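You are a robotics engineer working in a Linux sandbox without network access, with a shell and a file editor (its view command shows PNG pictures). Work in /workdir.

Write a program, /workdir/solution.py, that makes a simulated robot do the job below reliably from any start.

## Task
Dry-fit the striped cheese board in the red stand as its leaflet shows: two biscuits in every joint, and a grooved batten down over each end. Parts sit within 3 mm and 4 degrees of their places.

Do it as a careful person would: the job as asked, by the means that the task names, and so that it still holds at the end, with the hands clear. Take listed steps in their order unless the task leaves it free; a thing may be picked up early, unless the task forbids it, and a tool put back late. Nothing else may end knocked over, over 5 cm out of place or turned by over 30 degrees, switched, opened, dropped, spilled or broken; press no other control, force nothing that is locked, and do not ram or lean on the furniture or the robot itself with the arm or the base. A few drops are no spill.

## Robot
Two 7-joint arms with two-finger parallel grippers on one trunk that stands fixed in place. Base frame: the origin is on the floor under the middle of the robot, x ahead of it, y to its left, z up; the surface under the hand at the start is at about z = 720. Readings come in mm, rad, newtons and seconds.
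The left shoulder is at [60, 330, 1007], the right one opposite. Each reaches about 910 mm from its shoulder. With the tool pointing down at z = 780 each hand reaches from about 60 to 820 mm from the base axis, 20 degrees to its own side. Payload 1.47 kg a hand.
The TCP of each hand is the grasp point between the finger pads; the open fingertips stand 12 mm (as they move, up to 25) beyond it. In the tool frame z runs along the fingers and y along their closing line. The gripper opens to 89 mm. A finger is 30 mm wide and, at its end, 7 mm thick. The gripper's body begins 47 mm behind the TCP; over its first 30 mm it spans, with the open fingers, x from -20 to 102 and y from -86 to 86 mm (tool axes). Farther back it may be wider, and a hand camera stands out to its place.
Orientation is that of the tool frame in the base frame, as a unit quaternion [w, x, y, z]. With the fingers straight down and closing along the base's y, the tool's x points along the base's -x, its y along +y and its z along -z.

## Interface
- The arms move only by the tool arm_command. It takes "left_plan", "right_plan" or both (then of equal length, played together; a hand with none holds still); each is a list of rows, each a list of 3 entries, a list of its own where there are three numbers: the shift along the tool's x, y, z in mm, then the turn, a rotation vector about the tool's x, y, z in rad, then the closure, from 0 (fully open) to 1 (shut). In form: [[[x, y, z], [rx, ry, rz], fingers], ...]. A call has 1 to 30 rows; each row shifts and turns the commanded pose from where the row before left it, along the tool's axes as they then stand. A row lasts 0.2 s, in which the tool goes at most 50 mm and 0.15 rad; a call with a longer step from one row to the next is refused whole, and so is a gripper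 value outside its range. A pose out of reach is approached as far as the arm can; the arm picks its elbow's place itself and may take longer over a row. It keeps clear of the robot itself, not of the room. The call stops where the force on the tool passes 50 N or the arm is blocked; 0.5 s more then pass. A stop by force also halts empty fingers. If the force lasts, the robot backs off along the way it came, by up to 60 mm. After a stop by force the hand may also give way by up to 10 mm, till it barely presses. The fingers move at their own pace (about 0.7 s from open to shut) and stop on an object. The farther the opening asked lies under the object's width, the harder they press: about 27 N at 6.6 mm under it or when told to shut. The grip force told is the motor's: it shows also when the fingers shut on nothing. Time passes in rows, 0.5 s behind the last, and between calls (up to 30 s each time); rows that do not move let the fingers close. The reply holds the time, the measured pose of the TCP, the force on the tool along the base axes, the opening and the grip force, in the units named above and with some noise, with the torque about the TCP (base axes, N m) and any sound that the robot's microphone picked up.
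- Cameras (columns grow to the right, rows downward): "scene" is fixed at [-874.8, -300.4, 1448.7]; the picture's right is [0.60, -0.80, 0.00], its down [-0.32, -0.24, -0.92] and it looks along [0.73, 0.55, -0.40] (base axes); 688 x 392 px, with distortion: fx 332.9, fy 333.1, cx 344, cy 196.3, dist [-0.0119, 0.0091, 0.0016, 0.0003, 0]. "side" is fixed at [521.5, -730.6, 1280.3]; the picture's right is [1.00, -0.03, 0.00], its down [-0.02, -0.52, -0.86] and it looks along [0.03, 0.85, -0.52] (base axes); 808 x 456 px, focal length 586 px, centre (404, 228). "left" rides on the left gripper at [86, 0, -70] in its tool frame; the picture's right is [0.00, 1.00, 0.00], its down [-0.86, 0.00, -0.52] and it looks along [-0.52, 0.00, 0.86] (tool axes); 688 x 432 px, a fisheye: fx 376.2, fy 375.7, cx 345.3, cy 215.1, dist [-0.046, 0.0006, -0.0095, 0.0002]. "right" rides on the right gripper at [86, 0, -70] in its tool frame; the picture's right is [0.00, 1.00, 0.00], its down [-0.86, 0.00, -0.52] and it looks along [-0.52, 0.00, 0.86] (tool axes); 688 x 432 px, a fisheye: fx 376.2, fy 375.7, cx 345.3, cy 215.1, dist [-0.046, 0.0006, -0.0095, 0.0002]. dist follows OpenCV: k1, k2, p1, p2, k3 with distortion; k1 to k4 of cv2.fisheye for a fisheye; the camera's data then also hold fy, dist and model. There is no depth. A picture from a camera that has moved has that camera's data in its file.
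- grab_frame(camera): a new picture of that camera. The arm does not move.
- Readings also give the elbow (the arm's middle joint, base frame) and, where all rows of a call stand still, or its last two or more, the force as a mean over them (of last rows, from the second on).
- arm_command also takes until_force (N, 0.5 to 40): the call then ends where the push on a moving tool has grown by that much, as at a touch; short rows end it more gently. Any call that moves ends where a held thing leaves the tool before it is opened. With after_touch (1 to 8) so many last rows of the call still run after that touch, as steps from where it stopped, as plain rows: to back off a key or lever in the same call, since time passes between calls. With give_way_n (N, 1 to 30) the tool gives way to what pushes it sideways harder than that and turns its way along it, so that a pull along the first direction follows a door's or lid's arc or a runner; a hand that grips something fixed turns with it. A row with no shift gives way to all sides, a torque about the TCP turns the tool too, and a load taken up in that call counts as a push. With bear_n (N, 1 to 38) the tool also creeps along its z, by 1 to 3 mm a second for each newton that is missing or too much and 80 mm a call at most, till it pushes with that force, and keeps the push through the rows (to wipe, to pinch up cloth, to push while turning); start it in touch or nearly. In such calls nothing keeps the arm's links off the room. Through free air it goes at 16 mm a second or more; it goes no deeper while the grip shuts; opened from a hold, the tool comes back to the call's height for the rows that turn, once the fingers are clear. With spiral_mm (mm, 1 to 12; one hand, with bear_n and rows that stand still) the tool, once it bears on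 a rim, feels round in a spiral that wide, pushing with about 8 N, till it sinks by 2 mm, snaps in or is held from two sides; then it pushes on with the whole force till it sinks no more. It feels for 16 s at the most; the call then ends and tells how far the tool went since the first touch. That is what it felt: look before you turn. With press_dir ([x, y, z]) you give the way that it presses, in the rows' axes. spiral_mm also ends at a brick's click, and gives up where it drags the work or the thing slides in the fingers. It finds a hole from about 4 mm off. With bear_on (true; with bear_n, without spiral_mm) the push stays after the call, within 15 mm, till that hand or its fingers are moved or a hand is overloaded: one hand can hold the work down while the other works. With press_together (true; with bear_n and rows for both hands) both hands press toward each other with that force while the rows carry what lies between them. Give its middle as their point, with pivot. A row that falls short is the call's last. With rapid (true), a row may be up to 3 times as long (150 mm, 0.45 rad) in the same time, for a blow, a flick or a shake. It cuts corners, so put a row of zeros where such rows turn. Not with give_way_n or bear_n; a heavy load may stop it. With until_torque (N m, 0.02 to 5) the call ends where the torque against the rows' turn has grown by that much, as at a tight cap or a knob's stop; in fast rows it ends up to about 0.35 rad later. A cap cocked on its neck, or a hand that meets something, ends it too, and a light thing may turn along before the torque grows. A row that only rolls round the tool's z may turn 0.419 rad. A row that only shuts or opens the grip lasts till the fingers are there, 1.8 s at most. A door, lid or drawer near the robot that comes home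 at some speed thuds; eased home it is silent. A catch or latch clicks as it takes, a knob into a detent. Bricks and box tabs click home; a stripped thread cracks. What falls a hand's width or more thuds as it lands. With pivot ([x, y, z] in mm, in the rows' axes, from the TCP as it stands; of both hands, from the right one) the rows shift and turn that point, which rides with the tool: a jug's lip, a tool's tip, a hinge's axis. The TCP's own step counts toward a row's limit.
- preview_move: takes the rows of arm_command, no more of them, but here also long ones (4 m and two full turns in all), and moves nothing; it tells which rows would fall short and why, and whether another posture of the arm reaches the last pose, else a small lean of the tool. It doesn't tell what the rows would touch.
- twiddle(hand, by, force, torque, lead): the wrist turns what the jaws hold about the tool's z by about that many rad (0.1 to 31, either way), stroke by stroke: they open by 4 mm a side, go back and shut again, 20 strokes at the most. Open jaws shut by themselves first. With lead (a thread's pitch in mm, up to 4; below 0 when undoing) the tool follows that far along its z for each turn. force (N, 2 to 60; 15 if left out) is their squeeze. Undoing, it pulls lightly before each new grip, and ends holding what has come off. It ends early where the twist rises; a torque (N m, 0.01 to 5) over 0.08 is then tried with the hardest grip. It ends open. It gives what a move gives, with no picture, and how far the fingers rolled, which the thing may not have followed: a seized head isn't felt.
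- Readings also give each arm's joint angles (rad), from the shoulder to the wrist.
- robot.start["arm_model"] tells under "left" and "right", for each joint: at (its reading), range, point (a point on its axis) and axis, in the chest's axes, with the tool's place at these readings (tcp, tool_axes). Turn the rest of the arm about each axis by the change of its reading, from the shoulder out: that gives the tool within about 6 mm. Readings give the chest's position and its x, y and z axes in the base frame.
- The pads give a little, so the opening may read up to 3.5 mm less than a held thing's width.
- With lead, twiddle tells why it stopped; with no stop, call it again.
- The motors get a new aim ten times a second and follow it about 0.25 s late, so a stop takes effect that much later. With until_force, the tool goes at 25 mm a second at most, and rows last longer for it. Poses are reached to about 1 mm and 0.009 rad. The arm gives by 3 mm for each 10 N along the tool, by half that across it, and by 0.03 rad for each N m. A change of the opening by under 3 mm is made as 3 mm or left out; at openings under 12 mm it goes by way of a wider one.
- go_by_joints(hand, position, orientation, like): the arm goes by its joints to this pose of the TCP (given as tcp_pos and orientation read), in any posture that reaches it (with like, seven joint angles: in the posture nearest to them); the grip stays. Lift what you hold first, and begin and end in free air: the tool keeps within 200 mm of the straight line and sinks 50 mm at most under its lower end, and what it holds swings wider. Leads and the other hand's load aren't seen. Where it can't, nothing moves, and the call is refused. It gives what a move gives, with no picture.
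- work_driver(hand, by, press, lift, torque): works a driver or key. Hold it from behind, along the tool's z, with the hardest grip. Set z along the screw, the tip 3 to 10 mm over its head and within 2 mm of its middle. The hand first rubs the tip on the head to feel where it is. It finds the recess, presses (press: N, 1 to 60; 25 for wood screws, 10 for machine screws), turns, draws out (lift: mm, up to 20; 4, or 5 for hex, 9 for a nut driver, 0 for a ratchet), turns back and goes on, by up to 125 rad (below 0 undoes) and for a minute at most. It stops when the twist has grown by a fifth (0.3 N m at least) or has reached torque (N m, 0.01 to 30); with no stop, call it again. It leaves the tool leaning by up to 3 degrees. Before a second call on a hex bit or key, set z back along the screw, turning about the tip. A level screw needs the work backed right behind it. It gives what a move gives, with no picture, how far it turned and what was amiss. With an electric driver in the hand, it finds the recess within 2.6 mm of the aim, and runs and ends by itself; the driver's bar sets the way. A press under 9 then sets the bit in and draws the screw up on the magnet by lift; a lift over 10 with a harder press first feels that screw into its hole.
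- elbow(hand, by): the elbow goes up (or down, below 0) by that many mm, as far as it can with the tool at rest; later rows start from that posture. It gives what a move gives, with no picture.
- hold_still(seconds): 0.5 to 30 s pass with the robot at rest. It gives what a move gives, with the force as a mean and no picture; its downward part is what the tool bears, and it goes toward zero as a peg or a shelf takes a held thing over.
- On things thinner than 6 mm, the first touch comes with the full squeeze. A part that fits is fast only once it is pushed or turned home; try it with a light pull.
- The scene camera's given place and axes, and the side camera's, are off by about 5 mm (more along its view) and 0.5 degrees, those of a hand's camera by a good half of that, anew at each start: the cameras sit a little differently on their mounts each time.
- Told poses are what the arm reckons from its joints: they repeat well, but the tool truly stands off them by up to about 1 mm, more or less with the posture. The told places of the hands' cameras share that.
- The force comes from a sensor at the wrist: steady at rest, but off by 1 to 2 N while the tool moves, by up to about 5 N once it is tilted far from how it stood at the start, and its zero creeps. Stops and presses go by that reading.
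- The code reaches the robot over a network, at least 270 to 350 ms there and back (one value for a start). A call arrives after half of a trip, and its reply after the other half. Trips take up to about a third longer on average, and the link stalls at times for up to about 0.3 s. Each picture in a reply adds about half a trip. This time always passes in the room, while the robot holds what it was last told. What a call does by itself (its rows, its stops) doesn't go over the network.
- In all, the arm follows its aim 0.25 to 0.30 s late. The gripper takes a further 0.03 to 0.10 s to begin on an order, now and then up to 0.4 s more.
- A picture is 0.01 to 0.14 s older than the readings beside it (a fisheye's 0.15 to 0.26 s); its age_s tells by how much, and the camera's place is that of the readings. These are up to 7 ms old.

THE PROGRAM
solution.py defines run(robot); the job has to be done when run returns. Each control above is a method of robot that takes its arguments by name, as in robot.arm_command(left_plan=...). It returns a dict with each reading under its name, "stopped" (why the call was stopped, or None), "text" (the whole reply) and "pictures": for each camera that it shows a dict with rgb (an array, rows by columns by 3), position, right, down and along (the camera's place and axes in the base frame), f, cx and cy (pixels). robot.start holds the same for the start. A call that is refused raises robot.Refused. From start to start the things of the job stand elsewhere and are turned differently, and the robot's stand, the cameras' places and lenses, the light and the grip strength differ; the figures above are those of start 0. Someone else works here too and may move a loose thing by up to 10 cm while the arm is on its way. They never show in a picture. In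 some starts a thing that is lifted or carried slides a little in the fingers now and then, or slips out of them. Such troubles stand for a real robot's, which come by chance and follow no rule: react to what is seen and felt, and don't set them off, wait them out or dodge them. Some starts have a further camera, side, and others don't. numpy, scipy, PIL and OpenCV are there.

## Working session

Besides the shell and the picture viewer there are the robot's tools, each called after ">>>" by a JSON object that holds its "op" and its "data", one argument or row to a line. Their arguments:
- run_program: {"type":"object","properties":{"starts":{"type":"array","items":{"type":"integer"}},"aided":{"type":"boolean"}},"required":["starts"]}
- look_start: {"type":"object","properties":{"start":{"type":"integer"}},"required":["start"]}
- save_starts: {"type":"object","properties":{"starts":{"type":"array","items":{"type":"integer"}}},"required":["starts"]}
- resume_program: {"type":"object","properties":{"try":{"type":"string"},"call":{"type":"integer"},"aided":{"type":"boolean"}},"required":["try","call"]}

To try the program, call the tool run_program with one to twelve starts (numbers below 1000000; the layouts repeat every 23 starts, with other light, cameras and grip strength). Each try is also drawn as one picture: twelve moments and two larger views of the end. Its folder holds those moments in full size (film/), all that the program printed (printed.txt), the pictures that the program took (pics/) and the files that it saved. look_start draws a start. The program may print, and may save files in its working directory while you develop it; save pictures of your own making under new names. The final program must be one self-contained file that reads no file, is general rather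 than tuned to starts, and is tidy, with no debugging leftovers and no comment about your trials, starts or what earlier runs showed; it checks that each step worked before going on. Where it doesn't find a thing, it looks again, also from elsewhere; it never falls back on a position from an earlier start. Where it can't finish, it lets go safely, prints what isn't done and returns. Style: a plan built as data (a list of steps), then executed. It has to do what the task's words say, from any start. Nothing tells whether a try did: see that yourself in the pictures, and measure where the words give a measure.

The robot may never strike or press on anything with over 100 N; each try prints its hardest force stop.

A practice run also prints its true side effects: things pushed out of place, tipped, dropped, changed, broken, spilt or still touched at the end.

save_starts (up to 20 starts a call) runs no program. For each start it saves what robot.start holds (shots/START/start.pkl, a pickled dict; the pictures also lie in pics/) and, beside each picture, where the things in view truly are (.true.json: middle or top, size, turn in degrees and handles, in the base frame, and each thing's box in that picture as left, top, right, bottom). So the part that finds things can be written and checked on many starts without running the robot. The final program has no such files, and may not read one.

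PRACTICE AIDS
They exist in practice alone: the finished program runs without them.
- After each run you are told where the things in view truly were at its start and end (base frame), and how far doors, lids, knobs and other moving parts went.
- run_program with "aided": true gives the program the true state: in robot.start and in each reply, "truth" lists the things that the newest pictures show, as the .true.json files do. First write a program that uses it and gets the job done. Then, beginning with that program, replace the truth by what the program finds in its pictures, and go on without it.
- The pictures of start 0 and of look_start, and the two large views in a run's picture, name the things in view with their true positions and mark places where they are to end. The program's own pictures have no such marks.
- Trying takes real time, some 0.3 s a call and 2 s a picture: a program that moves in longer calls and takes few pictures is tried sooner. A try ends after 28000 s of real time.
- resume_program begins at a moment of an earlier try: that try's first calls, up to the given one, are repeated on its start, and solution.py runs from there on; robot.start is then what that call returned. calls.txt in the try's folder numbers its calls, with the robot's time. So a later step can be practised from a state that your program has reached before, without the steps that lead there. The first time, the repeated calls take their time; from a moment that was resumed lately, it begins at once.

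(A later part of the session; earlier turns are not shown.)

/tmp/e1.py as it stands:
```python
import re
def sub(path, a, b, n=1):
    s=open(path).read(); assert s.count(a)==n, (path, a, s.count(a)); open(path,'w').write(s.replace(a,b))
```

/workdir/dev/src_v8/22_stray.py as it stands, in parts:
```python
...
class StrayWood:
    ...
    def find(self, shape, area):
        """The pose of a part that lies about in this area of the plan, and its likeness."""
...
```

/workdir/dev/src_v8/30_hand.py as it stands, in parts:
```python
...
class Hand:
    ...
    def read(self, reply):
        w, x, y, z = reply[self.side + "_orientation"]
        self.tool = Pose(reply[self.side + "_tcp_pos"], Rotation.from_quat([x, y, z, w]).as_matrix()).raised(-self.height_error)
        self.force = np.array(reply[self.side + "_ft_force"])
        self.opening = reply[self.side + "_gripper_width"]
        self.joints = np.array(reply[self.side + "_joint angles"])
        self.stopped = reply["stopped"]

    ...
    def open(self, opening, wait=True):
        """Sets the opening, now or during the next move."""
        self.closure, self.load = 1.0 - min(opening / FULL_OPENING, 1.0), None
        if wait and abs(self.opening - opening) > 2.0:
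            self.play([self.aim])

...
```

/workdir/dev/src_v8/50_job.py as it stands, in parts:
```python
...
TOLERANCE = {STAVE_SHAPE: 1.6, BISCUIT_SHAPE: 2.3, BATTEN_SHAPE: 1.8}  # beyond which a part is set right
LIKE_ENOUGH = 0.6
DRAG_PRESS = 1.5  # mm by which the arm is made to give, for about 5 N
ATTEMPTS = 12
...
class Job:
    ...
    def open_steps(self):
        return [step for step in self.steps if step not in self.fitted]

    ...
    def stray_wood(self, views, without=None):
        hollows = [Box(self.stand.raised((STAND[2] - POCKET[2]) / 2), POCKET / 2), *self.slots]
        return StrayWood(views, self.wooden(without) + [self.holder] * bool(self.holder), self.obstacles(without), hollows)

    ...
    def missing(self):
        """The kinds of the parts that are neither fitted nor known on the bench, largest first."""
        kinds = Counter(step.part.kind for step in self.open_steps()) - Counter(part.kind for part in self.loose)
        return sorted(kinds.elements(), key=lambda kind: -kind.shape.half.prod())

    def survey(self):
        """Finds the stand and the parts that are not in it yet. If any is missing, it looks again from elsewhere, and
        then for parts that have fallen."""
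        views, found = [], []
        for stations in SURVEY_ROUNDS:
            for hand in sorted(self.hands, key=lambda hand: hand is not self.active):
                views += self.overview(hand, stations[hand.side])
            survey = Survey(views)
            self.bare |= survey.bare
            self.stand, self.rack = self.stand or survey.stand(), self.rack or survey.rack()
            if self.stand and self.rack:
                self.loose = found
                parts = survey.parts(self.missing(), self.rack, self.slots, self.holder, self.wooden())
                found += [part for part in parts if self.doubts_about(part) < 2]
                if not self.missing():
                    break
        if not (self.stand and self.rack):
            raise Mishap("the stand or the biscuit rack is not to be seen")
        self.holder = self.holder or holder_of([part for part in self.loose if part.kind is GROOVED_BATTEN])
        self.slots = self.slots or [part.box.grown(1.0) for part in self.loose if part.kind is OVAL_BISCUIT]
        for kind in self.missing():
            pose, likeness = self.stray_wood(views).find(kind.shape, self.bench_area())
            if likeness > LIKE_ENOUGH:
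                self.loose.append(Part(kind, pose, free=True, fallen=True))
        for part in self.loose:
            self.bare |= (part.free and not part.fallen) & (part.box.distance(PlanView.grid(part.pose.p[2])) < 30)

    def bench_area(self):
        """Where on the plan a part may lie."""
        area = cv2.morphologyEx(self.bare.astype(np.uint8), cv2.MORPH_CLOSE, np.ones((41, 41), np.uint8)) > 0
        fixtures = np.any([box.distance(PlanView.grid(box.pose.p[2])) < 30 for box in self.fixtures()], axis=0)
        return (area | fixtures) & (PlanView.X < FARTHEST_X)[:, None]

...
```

View /workdir/runs/030_start45/film.png

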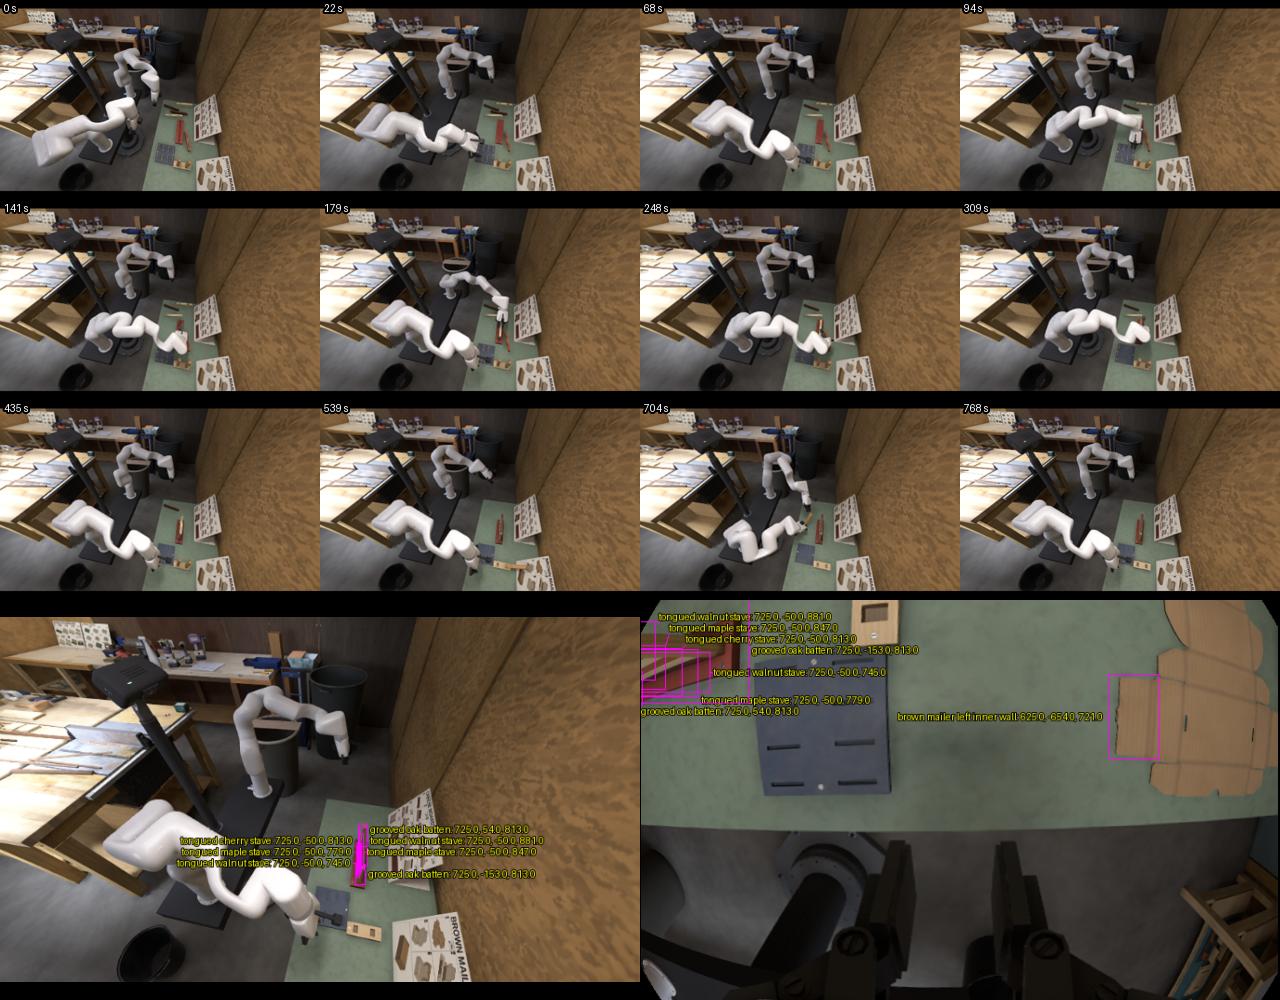

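```bash
cd /workdir; grep -n "STEP\|MISHAP\|RECOVER\|SURVEY\|find \|STUDIED\|PUTBACK\|  take\|SETDOWN\|fit batten\|OFFERED\|TAKEN" runs/030_start29/log.txt | sed -n '/right batten/,$p' | cut -c1-200; cat src/22_stray.py
```

```text
286: 265  511.0 STEP right batten
288: 268  519.3       fit batten pic 268 d[-6.4 -3.8  0.9] r[ 0. -0. -2.] q0.44 
289: 268  519.3       fit batten pic 268 d[-1.7  3.4  0.8] r[   0.   -0. -127.] q0.22 
290: 268  519.3       fit batten pic 268 d[-1.1  2.3  1.3] r[  0.  -0. 206.] q0.56 
291: 268  519.3       fit batten pic 268 d[ 0.   1.9 -1.2] r[ -0.   0. -17.] q1.00 
292: 268  519.3       fit batten pic 268 d[-0.5  0.1 -0.9] r[  -0.    0. -268.] q0.50 
293: 268  519.3       fit batten pic 268 d[ 6.3  6.  -0.8] r[ 0. -0. 25.] q0.50 
294: 268  519.3       fit batten pic 268 d[6.3 4.  1.2] r[-0.  0. -7.] q0.50 
295: 268  519.3       fit batten pic 268 d[ 5.8  4.7 -0.5] r[   0.   -0. -375.] q0.38 
296: 268  519.3       fit batten pic 268 d[-0.2 -1.4 -0.3] r[  0.   0. 121.] q0.50 
297: 268  519.3       fit batten pic 268 d[ 1.1 -2.  -0.5] r[  0.   0. -19.] q0.50 
298: 268  519.3       fit batten pic 268 d[ 1.5 -3.8 -0.2] r[   0.   -0. -237.] q0.25 
299: 268  519.3       fit batten pic 268 d[ 3.4 -6.  -1.3] r[-0.  0.  9.] q0.50 
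301: 270  522.2       fit batten pic 270 d[ 0.3 -0.2 -1.6] r[ 0. -0. -1.] q0.94 
302: 270  522.2   take batten [ 730.1 -310.   811. ] yaw 89.0 right tilt 0
306: 275  532.1       fit batten pic 275 d[ 5.   0.1 -1.6] r[ -0.  -0. -29.] q0.67 
307: 275  532.1       fit batten pic 275 d[  3.8  -0.7 -10.6] r[  1.   0. -32.] q0.50 
308: 275  532.1       fit batten pic 275 d[  3.1  -0.8 -10.3] r[1. 0. 2.] q0.58 
309: 275  532.1       fit batten pic 275 d[  2.2  -0.1 -16. ] r[ 0.  0. 10.] q0.83 
310: 275  532.1       fit batten pic 275 d[-3.2 -0.2 -7.7] r[ 0. -0.  1.] q0.50 
311: 275  532.1       fit batten pic 275 d[-3.1 -0.2  0.3] r[ 0. -0.  1.] q0.50 
312: 275  532.1       fit batten pic 275 d[-3.1 -0.3  8.3] r[ 0. -0.  1.] q0.50 
313: 275  532.1    MISHAP in take_aim the batten has slid in the fingers
314: 275  532.1 RECOVER right [ 679.8 -125.5 1062.9] az90 pi0 le42 w 18.1
315: 275  532.1 PUTBACK
318: 278  542.6    MISHAP in play the batten has left the right hand
319: 278  542.6 RECOVER right [555.2 -80.5 928.4] az0 pi0 le42 w 0.0
328: 299  582.3    find batten [ 603.5 -174.8  746.7] like 1.08
329: 299  582.3 SURVEY stand [725.5  -3.2 730. ] 89.9 [('bat', [800.0, -308.0, 811.0], 88), ('batF', [603.0, -175.0, 747.0], -8)]
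330: 299  582.3 STEP right batten
337: 313  617.2    find batten [ 601.6 -173.8  742.7] like 1.15
338: 313  617.2       fit batten pic 304 d[ 0.4  3.1 -0.8] r[ -8.  -1. 106.] q1.00 
339: 313  617.2       fit batten pic 304 d[ 0.  0. -0.] r[ 0. -0.  0.] q1.00 
340: 313  617.2       fit batten pic 304 d[ 1.5  2.7 -0.8] r[  -8.    1. -278.] q1.00 
341: 313  617.2       fit batten pic 304 d[-0. -0. -0.] r[ 0. -0.  0.] q1.00 
342: 313  617.2       fit batten pic 304 d[ 2.   3.3 -0.6] r[  9.  -4. 261.] q0.51 
343: 313  617.2       fit batten pic 304 d[ 0.1  1.3 -0.1] r[-17.   2.  -4.] q0.59 
344: 313  617.2       fit batten pic 304 d[ 1.1 -2.8 -0.3] r[ -7.   6. 201.] q0.31 
345: 313  617.2       fit batten pic 304 d[-0. -0.  0.] r[ 0. -0. -0.] q0.31 
346: 313  617.2       fit batten pic 304 d[-0.2 -1.  -0.4] r[ -5.  -9. -58.] q0.44 
347: 313  617.2       fit batten pic 304 d[-0.  0. -0.] r[-0. -0.  1.] q0.46 
348: 313  617.2       fit batten pic 304 d[ 4.   2.1 -0.8] r[ -4.   6. 241.] q0.21 
349: 313  617.2       fit batten pic 304 d[ 0.  0. -0.] r[-0. -0.  0.] q0.21 
350: 313  617.2       fit batten pic 304 d[-3.2  1.8 -0.5] r[-3. -9. 79.] q0.50 
351: 313  617.2       fit batten pic 304 d[-0.2  0.1 -0.1] r[ -0.  -0. -13.] q0.46 
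352: 313  617.2       fit batten pic 304 d[ 5.3  1.8 -0.8] r[ -3.   9. -63.] q0.40 
353: 313  617.2       fit batten pic 304 d[0.1 0.1 0. ] r[-1.  2.  6.] q0.37 
354: 313  617.2       fit batten pic 304 d[-2.6  4.5 -0.4] r[-2.  3.  2.] q0.55 
355: 313  617.2       fit batten pic 304 d[-0.1  0.4 -0. ] r[-2. -0.  0.] q0.98 
356: 313  617.2       fit batten pic 304 d[-0.1  1.7  0.3] r[-0.  4. -1.] q0.44 
358: 313  617.2   STUDIED batten [ 602.2 -174.6  740. ] up[0.0, 1.0, -0.0] yaw172
360: 316  633.0   take batten [ 602.2 -174.6  740. ] yaw 172.3 left tilt 0
367: 328  661.1       fit batten pic 326 d[ 1.8 -3.5  3.5] r[17.  9. -9.] q0.94 
368: 328  661.1       fit batten pic 326 d[ 0.1 -0.1  0. ] r[ 1.  1. -0.] q0.92 
369: 328  661.1       fit batten pic 326 d[-0.6 -2.7 -0.1] r[ 19.   1. 182.] q0.46 
370: 328  661.1       fit batten pic 326 d[ 0.4 -0.6  7.1] r[15. 13. -5.] q0.54 
371: 328  661.1       fit batten pic 326 d[ 1.9 -3.2 -0.2] r[29. 22.  2.] q0.27 
372: 328  661.1       fit batten pic 326 d[-0.5  0.5  0.1] r[-1.  1. 22.] q0.38 
373: 328  661.1       fit batten pic 326 d[-1.1 -3.  -0.9] r[ 24.   6. 157.] q0.46 
374: 328  661.1       fit batten pic 326 d[ -0.3   0.7 -13.7] r[-10.  -1.   9.] q0.42 
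375: 328  661.1       fit batten pic 326 d[ 1.2 -2.3  0.3] r[ -4. -13.   2.] q0.14 
376: 328  661.1       fit batten pic 326 d[-0.   0.   4.7] r[-16. -23.  -2.] q0.22 
378: 328  661.1   OFFERED False batten [563.8   8.9 842.1] up[0.06, 0.34, -0.94] yaw-142
382: 334  680.4       fit batten pic 332 d[-0.7 -2.8 -2.7] r[11. 11.  4.] q0.82 
383: 334  680.4       fit batten pic 332 d[ 0.  -0.  -0.1] r[-0. -0. -0.] q0.82 
384: 334  680.4       fit batten pic 332 d[-0.1 -3.2  0.7] r[ 18.  14. -20.] q0.50 
385: 334  680.4       fit batten pic 332 d[0. 0. 0.] r[ 0.  0. -0.] q0.50 
386: 334  680.4       fit batten pic 332 d[-1.  -2.2 -2.1] r[13. 11. 10.] q0.33 
387: 334  680.4       fit batten pic 332 d[-0.  -0.2 14.8] r[-2.  1. -8.] q0.38 
388: 334  680.4       fit batten pic 332 d[-0.4 -2.9  2.2] r[16.  9. 50.] q0.42 
389: 334  680.4       fit batten pic 332 d[ 0.5 -0.7  1.8] r[  7. -14. -66.] q0.46 
390: 334  680.4       fit batten pic 332 d[-1.7 -2.5  1.6] r[ 2. 15. 23.] q0.62 
391: 334  680.4       fit batten pic 332 d[-0.  -0.1  0.1] r[-1. -0.  0.] q0.62 
393: 334  680.4   OFFERED True batten [571.5  20.9 803.3] up[-0.25, 0.85, 0.46] yaw25
397: 340  695.1   TAKEN OVER
399: 342  699.5       fit batten pic 342 d[ 0.2 -0.1  1.7] r[0. 0. 4.] q1.00 
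400: 342  699.5       fit batten pic 342 d[ 0.2 -0.1  9.7] r[0. 0. 4.] q1.00 
401: 342  699.5       fit batten pic 342 d[ -3.7  -0.7 -11.6] r[ 1.  0. -6.] q0.42 
402: 342  699.5       fit batten pic 342 d[ -4.9  -0.  -12.6] r[0. 0. 3.] q0.67 
403: 342  699.5       fit batten pic 342 d[-4.8 -0.  -4.5] r[ 0. -0.  3.] q0.67 
404: 342  699.5       fit batten pic 342 d[-4.8  0.   3.5] r[-0. -0.  3.] q0.67 
405: 342  699.5       fit batten pic 342 d[-7.6 -0.5 -9.3] r[ 1. -0.  8.] q0.33 
418: 354  725.0       fit batten pic 354 d[ 1.7 -0.6 -1.4] r[0. 0. 3.] q1.00 
420: 354  725.0 STEP left batten
423: 356  729.9       fit batten pic 356 d[ 4.1 -4.1  0.5] r[-0. -0. 55.] q0.50 
424: 356  729.9       fit batten pic 356 d[ 2.5 -6.7 -0.4] r[  -0.   -0. -188.] q0.38 
425: 356  729.9       fit batten pic 356 d[-0.4  1.  -0.5] r[ -0.   0. 371.] q0.44 
426: 356  729.9       fit batten pic 356 d[-0.9  0.1 -1.8] r[-0. -0. -5.] q0.88 
427: 356  729.9       fit batten pic 356 d[-2.1  3.4  0.1] r[   0.   -0. -146.] q0.25 
428: 356  729.9       fit batten pic 356 d[-2.9  0.7 -0.1] r[   0.   -0. -124.] q0.44 
429: 356  729.9       fit batten pic 356 d[ 4.   5.1 -2.5] r[ -0.  -0. -23.] q0.50 
430: 356  729.9       fit batten pic 356 d[-2.7  6.  -1.5] r[  -0.    0. -253.] q0.44 
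431: 356  729.9       fit batten pic 356 d[ 1.7 -2.1 -0. ] r[  0.  -0. 210.] q0.50 
432: 356  729.9       fit batten pic 356 d[ 2.   0.  -0.8] r[  0.   0. -11.] q0.50 
433: 356  729.9       fit batten pic 356 d[ 0.4 -3.1  0.2] r[  -0.    0. -225.] q0.44 
434: 356  729.9       fit batten pic 356 d[ 0.9 -5.5  0. ] r[ -0.  -0. 277.] q0.44 
436: 358  732.8       fit batten pic 358 d[ 1.6 -0.3 -1. ] r[-1. -4. -5.] q0.57 
437: 358  732.8   take batten [ 799.9 -308.9  811. ] yaw 89.7 right tilt 0
443: 365  751.0   SETDOWN batten [570.1  10.4 805. ] up[-0.0, 0.0, 1.0] yaw-119
446: 371  767.6       fit batten pic 371 d[ 5.8  3.1 -2.7] r[ 0. -0. 74.] q0.38 
447: 371  767.6       fit batten pic 371 d[-1.9  0.6 -0. ] r[  0.   0. 276.] q0.38 
448: 371  767.6       fit batten pic 371 d[-0.3 -1.5  0.2] r[-0.  0. 19.] q0.75 
449: 371  767.6       fit batten pic 371 d[-1.9 -0.9 -0.7] r[  -0.   -0. -410.] q0.44 
450: 371  767.6       fit batten pic 371 d[ 5.1 -3.8 -0.9] r[  0.  -0. 179.] q0.38 
451: 371  767.6       fit batten pic 371 d[ 2.5 -2.3 -0.2] r[-0. -0. 12.] q0.44 
452: 371  767.6       fit batten pic 371 d[ 0.1 -3.2  0. ] r[  0.   0. 104.] q0.50 
453: 371  767.6       fit batten pic 371 d[0.9 0.  0.1] r[ -0.   0. 321.] q0.38 
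454: 371  767.6       fit batten pic 371 d[1.5 1.5 0.8] r[ 0. -0. 13.] q1.00 
455: 371  767.6       fit batten pic 371 d[ 1.1  2.  -0.5] r[   0.    0. -264.] q0.38 
456: 371  767.6       fit batten pic 371 d[ 3.2  4.  -0.7] r[-0.  0. 52.] q0.38 
457: 371  767.6       fit batten pic 371 d[5.5 2.3 0.1] r[-0. -0.  3.] q0.38 
459: 373  770.5       fit batten pic 373 d[-0.1 -0.  -1.4] r[ 0. -0. -8.] q0.88 
460: 373  770.5   take batten [570.6   8.3 805. ] yaw -119.3 left tilt 0
464: 378  780.5       fit batten pic 378 d[-0.2  0.1 -4.1] r[-0.  0.  3.] q0.92 
465: 378  780.5       fit batten pic 378 d[-0.2  0.1  3.9] r[-0.  0.  3.] q0.92 
466: 378  780.5       fit batten pic 378 d[-0.2  0.1 11.9] r[-0.  0.  3.] q0.92 
467: 378  780.5       fit batten pic 378 d[-2.5 -1.1  3.7] r[ 2.  0. -2.] q0.75 
468: 378  780.5       fit batten pic 378 d[-5.1  0.5 -6.7] r[ -1.   0. -13.] q0.33 
469: 378  780.5       fit batten pic 378 d[-5.5 -1.2 -2.2] r[ 2. -0. -5.] q0.42 
470: 378  780.5       fit batten pic 378 d[ -7.9   0.6 -11.8] r[-1. -0. -0.] q0.42 
471: 378  780.5    MISHAP in take_aim the batten has slid in the fingers
472: 378  780.5 RECOVER left [ 680.6  119.  1061.8] az-90 pi0 le42 w 18.1
473: 378  780.5 PUTBACK
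477: 383  796.4   SETDOWN batten [570.1   0.3 805. ] up[-0.0, 0.0, 1.0] yaw0
483: 397  822.2 SURVEY stand [725.5  -3.2 730. ] 89.9 [('bat', [572.0, 4.0, 805.0], -3)]
484: 397  822.2 STEP left batten
486: 400  832.4       fit batten pic 400 d[-0.2 -1.2 -0.6] r[ 0. -0. -1.] q0.75 
487: 400  832.4       fit batten pic 400 d[-0.9 -0.7 -0.7] r[  -0.    0. -491.] q0.44 
488: 400  832.4       fit batten pic 400 d[ 1.5  5.8 -0.7] r[  0.  -0. -78.] q0.38 
489: 400  832.4       fit batten pic 400 d[3.1 4.2 0.4] r[-0.  0. 19.] q0.62 
490: 400  832.4       fit batten pic 400 d[ 4.8  5.1 -0.4] r[  0.  -0. 278.] q0.25 
491: 400  832.4       fit batten pic 400 d[6.6 4.4 0.8] r[  0.   0. 319.] q0.50 
492: 400  832.4       fit batten pic 400 d[1.4 1.2 0.3] r[-0.  0.  1.] q0.75 
493: 400  832.4       fit batten pic 400 d[ 0.4 -2.1  1. ] r[   0.   -0. -216.] q0.25 
494: 400  832.4       fit batten pic 400 d[ 2.5 -5.3 -0.4] r[ -0.   0. 164.] q0.44 
495: 400  832.4       fit batten pic 400 d[ 5.4 -4.1  1. ] r[ 0. -0. 12.] q0.44 
496: 400  832.4       fit batten pic 400 d[ 3.2 -3.4 -0. ] r[   0.    0. -261.] q0.25 
497: 400  832.4       fit batten pic 400 d[-1.4  0.2 -0.5] r[ -0.  -0. 263.] q0.50 
499: 402  835.3       fit batten pic 402 d[-0.4 -0.3 -0.7] r[-0. -0.  9.] q1.00 
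500: 402  835.3   take batten [571.8   2.8 805. ] yaw -0.1 left tilt 0
505: 410  853.1       fit batten pic 410 d[-0.5  0.1 -1.4] r[-0. -0.  7.] q1.00 
506: 410  853.1       fit batten pic 410 d[-0.5  0.1  6.6] r[-0. -0.  7.] q1.00 
507: 410  853.1       fit batten pic 410 d[-0.4  0.1 14.6] r[-0. -0.  7.] q1.00 
508: 410  853.1       fit batten pic 410 d[-4.4  0.4 -6.8] r[-0. -0. 11.] q0.42 
509: 410  853.1       fit batten pic 410 d[-5.   0.5 -1.3] r[ -1.   0. -12.] q0.50 
510: 410  853.1       fit batten pic 410 d[ -8.    0.7 -17.9] r[-1. -0. 11.] q0.75 
511: 410  853.1       fit batten pic 410 d[ -7.9   0.7 -10. ] r[-1. -0. 11.] q0.75 
524: 419  874.1       fit batten pic 419 d[ 0.5 -0.7  1.3] r[-0. -0.  2.] q1.00 
528: 422  883.0       fit batten pic 422 d[-3.1 -0.8 -0.5] r[ 0. -0. -1.] q1.00 
532: 424  885.5       fit batten pic 424 d[-3.1 -1.2  0.1] r[  0.   0. -16.] q1.00 
542: 436  906.3       fit batten pic 436 d[ 1.3 -0.9 -1.4] r[0. 0. 4.] q1.00 
546: 439  915.0       fit batten pic 439 d[-0.6 -0.5 -0.3] r[ 0. -0.  2.] q1.00 
# ---------------------------------------------------------------- finding parts that have fallen

def faces_of(shape, margin=0.0):
    """Points over a part's faces, or a margin outside of them, and the outward area that each stands for."""
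    points, areas, half = [], [], shape.half + margin
    counts = np.clip(np.round(half / 2.5), 2, 14).astype(int)
    for axis, way in itertools.product(range(3), (1, -1)):
        lines = [[way] if k == axis else (np.arange(n) + 0.5) * 2 / n - 1 for k, n in enumerate(counts)]
        face = np.stack(np.meshgrid(*lines), -1).reshape(-1, 3) * half
        points += list(face)
        areas += [np.eye(3)[axis] * way * 4 * half.prod() / half[axis] / len(face)] * len(face)
    points, areas = np.array(points), np.array(areas)
    if shape is BISCUIT_SHAPE:
        taper = 1 - (points[:, 0] / half[0]) ** 2
        points[:, 2], areas[:, :2] = points[:, 2] * taper, areas[:, :2] * taper[:, None]
    return points, areas


class StrayWood:
    """The wood in some pictures that the wooden things already known don't account for."""

    def __init__(self, views, wooden, solids, hollows):
        self.views, self.maps = [view.behind(wooden) for view in views], []
        self.solids, self.hollows = solids, hollows
        for view in views:
            r, b = np.moveaxis(chroma(cv2.GaussianBlur(view.rgb, (0, 0), 0.7)) - chroma(view.bench), -1, 0)
            wood = ramp(r - b, 0.1, 0.25) * (1.0 - MATERIALS["red"](r, b, None))
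            wood = cv2.medianBlur((2 * wood - 1).astype(np.float32), 3)
            known = view.behind([box.grown(2.5) for box in wooden]).clear
            self.maps.append(np.where(np.isinf(known), wood, 0.0).astype(np.float32))

    def evidence(self, points):
        """For each picture: 1 where it shows such wood, -1 where it shows none, 0 where it can't tell."""
        return [cv2.remap(image, view.project(points).astype(np.float32), None, cv2.INTER_LINEAR)
                for view, image in zip(self.views, self.maps)]

    def lumps(self, area):
        """The points of each space that such wood may fill, over this area of the plan and down to near the bench."""
        grid = np.stack([PlanView.grid(BENCH_Z + height)[::2, ::2] for height in np.arange(2.0, 180.0, 5.0)])
        evidence = np.array([self.evidence(level) for level in grid])
        labels, _ = label((evidence.min(1) > -0.3) & ((evidence > 0.3).sum(1) >= 2) & area[::2, ::2], np.ones((3, 3, 3)))
        lumps = [grid[labels == k] for k in np.unique(labels[:9])[1:]]
        return sorted([lump for lump in lumps if len(lump) >= 12], key=len)[-8:]

    def sunk(self, points):
        """For each set of points, how deep it reaches into the bench or something on it."""
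        middle = points.mean((0, 1))
        radius = np.linalg.norm(points - middle, axis=-1).max()
        solids, hollows = ([box for box in boxes if box.distance(middle) < radius] for boxes in (self.solids, self.hollows))
        depth = np.max([BENCH_Z - points[..., 2], *[-box.distance(points) for box in solids]], axis=0)
        return np.min([depth, *[box.distance(points) for box in hollows]], axis=0).max(1, initial=0.0)

    def cover(self, faces, origins, turns):
        """For many poses of a part: how much such wood its outline covers in all pictures, less what else it covers,
        how much of it the pictures can tell, and the points of its faces."""
        points, areas = (np.einsum("nij,mj->nmi", turns, vectors) for vectors in faces)
        points += origins[:, None]
        cover, told = 0.0, 0.0
        for view, evidence in zip(self.views, self.evidence(points)):
            sight = view.camera.p - points
            area = np.maximum(np.sum(areas * sight, axis=-1), 0.0) / np.linalg.norm(sight, axis=-1)
            cover, told = cover + np.sum(area * evidence, axis=1), told + np.sum(area * np.abs(evidence), axis=1)
        return cover, told, points

    def fit(self, shape, guess, spread):
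        """Moves and turns a part till it best covers the wood. Returns its pose and the area covered."""
        rng, faces = np.random.default_rng(0), faces_of(shape)
        lengthwise = shape.half == shape.half.max()
        mean, scatter = np.zeros(6), np.diag(np.square([*np.where(lengthwise, 2.0, 1.0) * spread, *np.where(lengthwise, 0.25, 0.12)]))
        for _ in range(14):
            steps = rng.multivariate_normal(mean, scatter, 100)
            cover, told, points = self.cover(faces, guess.to_base(steps[:, :3]), guess.R @ turn(steps[:, 3:]))
            cover -= 0.05 * told * self.sunk(points[:, ::3])
            best = np.argsort(-cover)[:16]
            scatter = 0.3 * scatter + 0.7 * (steps[best] - mean).T @ (steps[best] - mean) / len(best)
            mean = steps[best].mean(0)
        return guess.nudged(mean), cover.max()

    def likeness(self, shape, pose):
        """1 where there is such wood all over a part's outline and none round it."""
        (cover, told, _), (wide_cover, wide_told, _) = (self.cover(faces_of(shape, rim), pose.p[None], pose.R[None]) for rim in (0, 8))
        return (cover / (told + 50.0) - (wide_cover - cover) / (wide_told - told + 50.0)).item() / 2

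    def fit_rolled(self, shape, guess, spread):
        """The best fit for any roll about the part's length."""
        along = np.eye(3)[shape.half.argmax()]
        return best_fit(self.fit(shape, guess * Pose(R=turn(along * roll)), spread) for roll in ALL_YAWS[::15])

    def find(self, shape, area):
        """The pose of a part that lies about in this area of the plan, and its likeness."""
        fits = [(None, 0.0)]
        for lump in self.lumps(area):
            middle = lump.mean(0)
            along = np.linalg.eigh(np.cov((lump - middle).T))[1][:, -1]
            if 0.4 < np.ptp(lump @ along) / (2 * shape.half.max()) < 2.0:
                R = Rotation.align_vectors([along, UP], np.roll(np.eye(3), -shape.half.argmax(), axis=0)[:2], [100, 1])[0]
                pose, _ = self.fit_rolled(shape, Pose(middle, R.as_matrix()), 6.0)
                fits.append((pose, self.likeness(shape, pose)))
        return best_fit(fits)

    def level_fits(self, shape, rough):
        """The poses near a rough one in which a part lies squarely on the bench, the rack or the stand."""
        along = shape.half == shape.half.max()
        for z, roll in itertools.product(BENCH_Z + np.array([0.0, RACK[2], STAND[2]]), (0, math.pi / 2)):
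            pose = laid_level(shape, rough * Pose(R=turn(along * roll)), z)
            if abs(pose.p[2] - rough.p[2]) < 8.0:
                yield squared(locate_resting(self.views, shape, pose, 5.0, 0.06, z + 1.0)[0], pose.p[2])

    def sharpened(self, shape, rough):
        """A rough pose moved onto the edges in the pictures."""
        def merit(pose):
            sunk = self.sunk(pose.to_base(faces_of(shape)[0])[None]).item()
            return mean_edge_strength(self.views, shape, pose) * self.likeness(shape, pose) / (1 + (sunk / 4.0) ** 2)

        rolls = (0, 22, -22, 45, -45, 67, -67, 90) if shape is BATTEN_OUTLINE else (0, 25, -25, 50, -50)
        fits = [(pose, merit(pose)) for pose in (rough, *rolled_fits(self.views, shape, rough, rolls, 4.0, 3.0))]
        return best_fit(fits + [(pose, 1.1 * merit(pose)) for pose in self.level_fits(shape, best_fit(fits)[0])])[0]


def laid_level(shape, pose, z):
    """A part's pose if it lay squarely on a top at this height."""
    return squared(pose, z + shape.half[np.abs(pose.R[2]).argmax()])


def right_way_round(views, part):
    """Of the poses with the same outline, the one that has the part's slots or groove where the pictures show them."""
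    marked = {GROOVED_BATTEN: (GROOVE_LINES, 2), BOTTOM_STAVE: (SLOT_LINES, 0), TOP_STAVE: (SLOT_LINES * [1, 1, -1], 0)}
    if part.kind not in marked:
        return part.pose
    lines, axis = marked[part.kind]
    return max((part.pose, part.pose.half_turned(axis)),
               key=lambda way: sum(contrast - 0.1 for contrast in recess_contrasts(views, way, lines)))
```

```bash
cd /workdir; grep -l Traceback runs/*/log.txt 2>/dev/null | tr '\n' ' '; python3 - <<'E'
exec(open('/tmp/e1.py').read())
sub('src/50_job.py','LIKE_ENOUGH = 0.6\n','WORTH_A_LOOK, LIKE_ENOUGH = 0.45, 0.6  # likenesses of stray wood to a part\n')
sub('src/50_job.py','''        for kind in self.missing():
            pose, likeness = self.stray_wood(views).find(kind.shape, self.bench_area())
            if likeness > LIKE_ENOUGH:
''','''        maybe_in = [step.part.kind for step in self.open_steps() if step in self.put_in]
        for kind in self.missing():
            pose, likeness = self.stray_wood(views).find(kind.shape, self.bench_area())
            if likeness > (LIKE_ENOUGH if kind in maybe_in else WORTH_A_LOOK):
''')
E
W=170 dev/lh.sh 030_start29 150 265 | grep -v "fit \|travel\|settle\|posture" | head -30; dev/build.sh dev/h.py
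```

```text
runs/013_start7/log.txt runs/019_start1/log.txt runs/019_start2/log.txt runs/019_start4/log.txt runs/019_start6/log.txt 162 take biscuit [593.2 -196.7 737.3] yaw -90.2 right tilt 0
165 !play the biscuit has left the right hand
182 take biscuit [593.7 -196.3 737.3] yaw -90.1 right tilt 0
200 take maple stave [605.5 355.1 737 ] yaw 177.4 left tilt 0
217 take biscuit [549 -195.9 737.3] yaw -90.0 right tilt 0
234 take biscuit [549.3 -284.1 737.3] yaw -90.1 right tilt 0
252 take stave [687 311.4 737 ] yaw 3.4 left tilt 0
```

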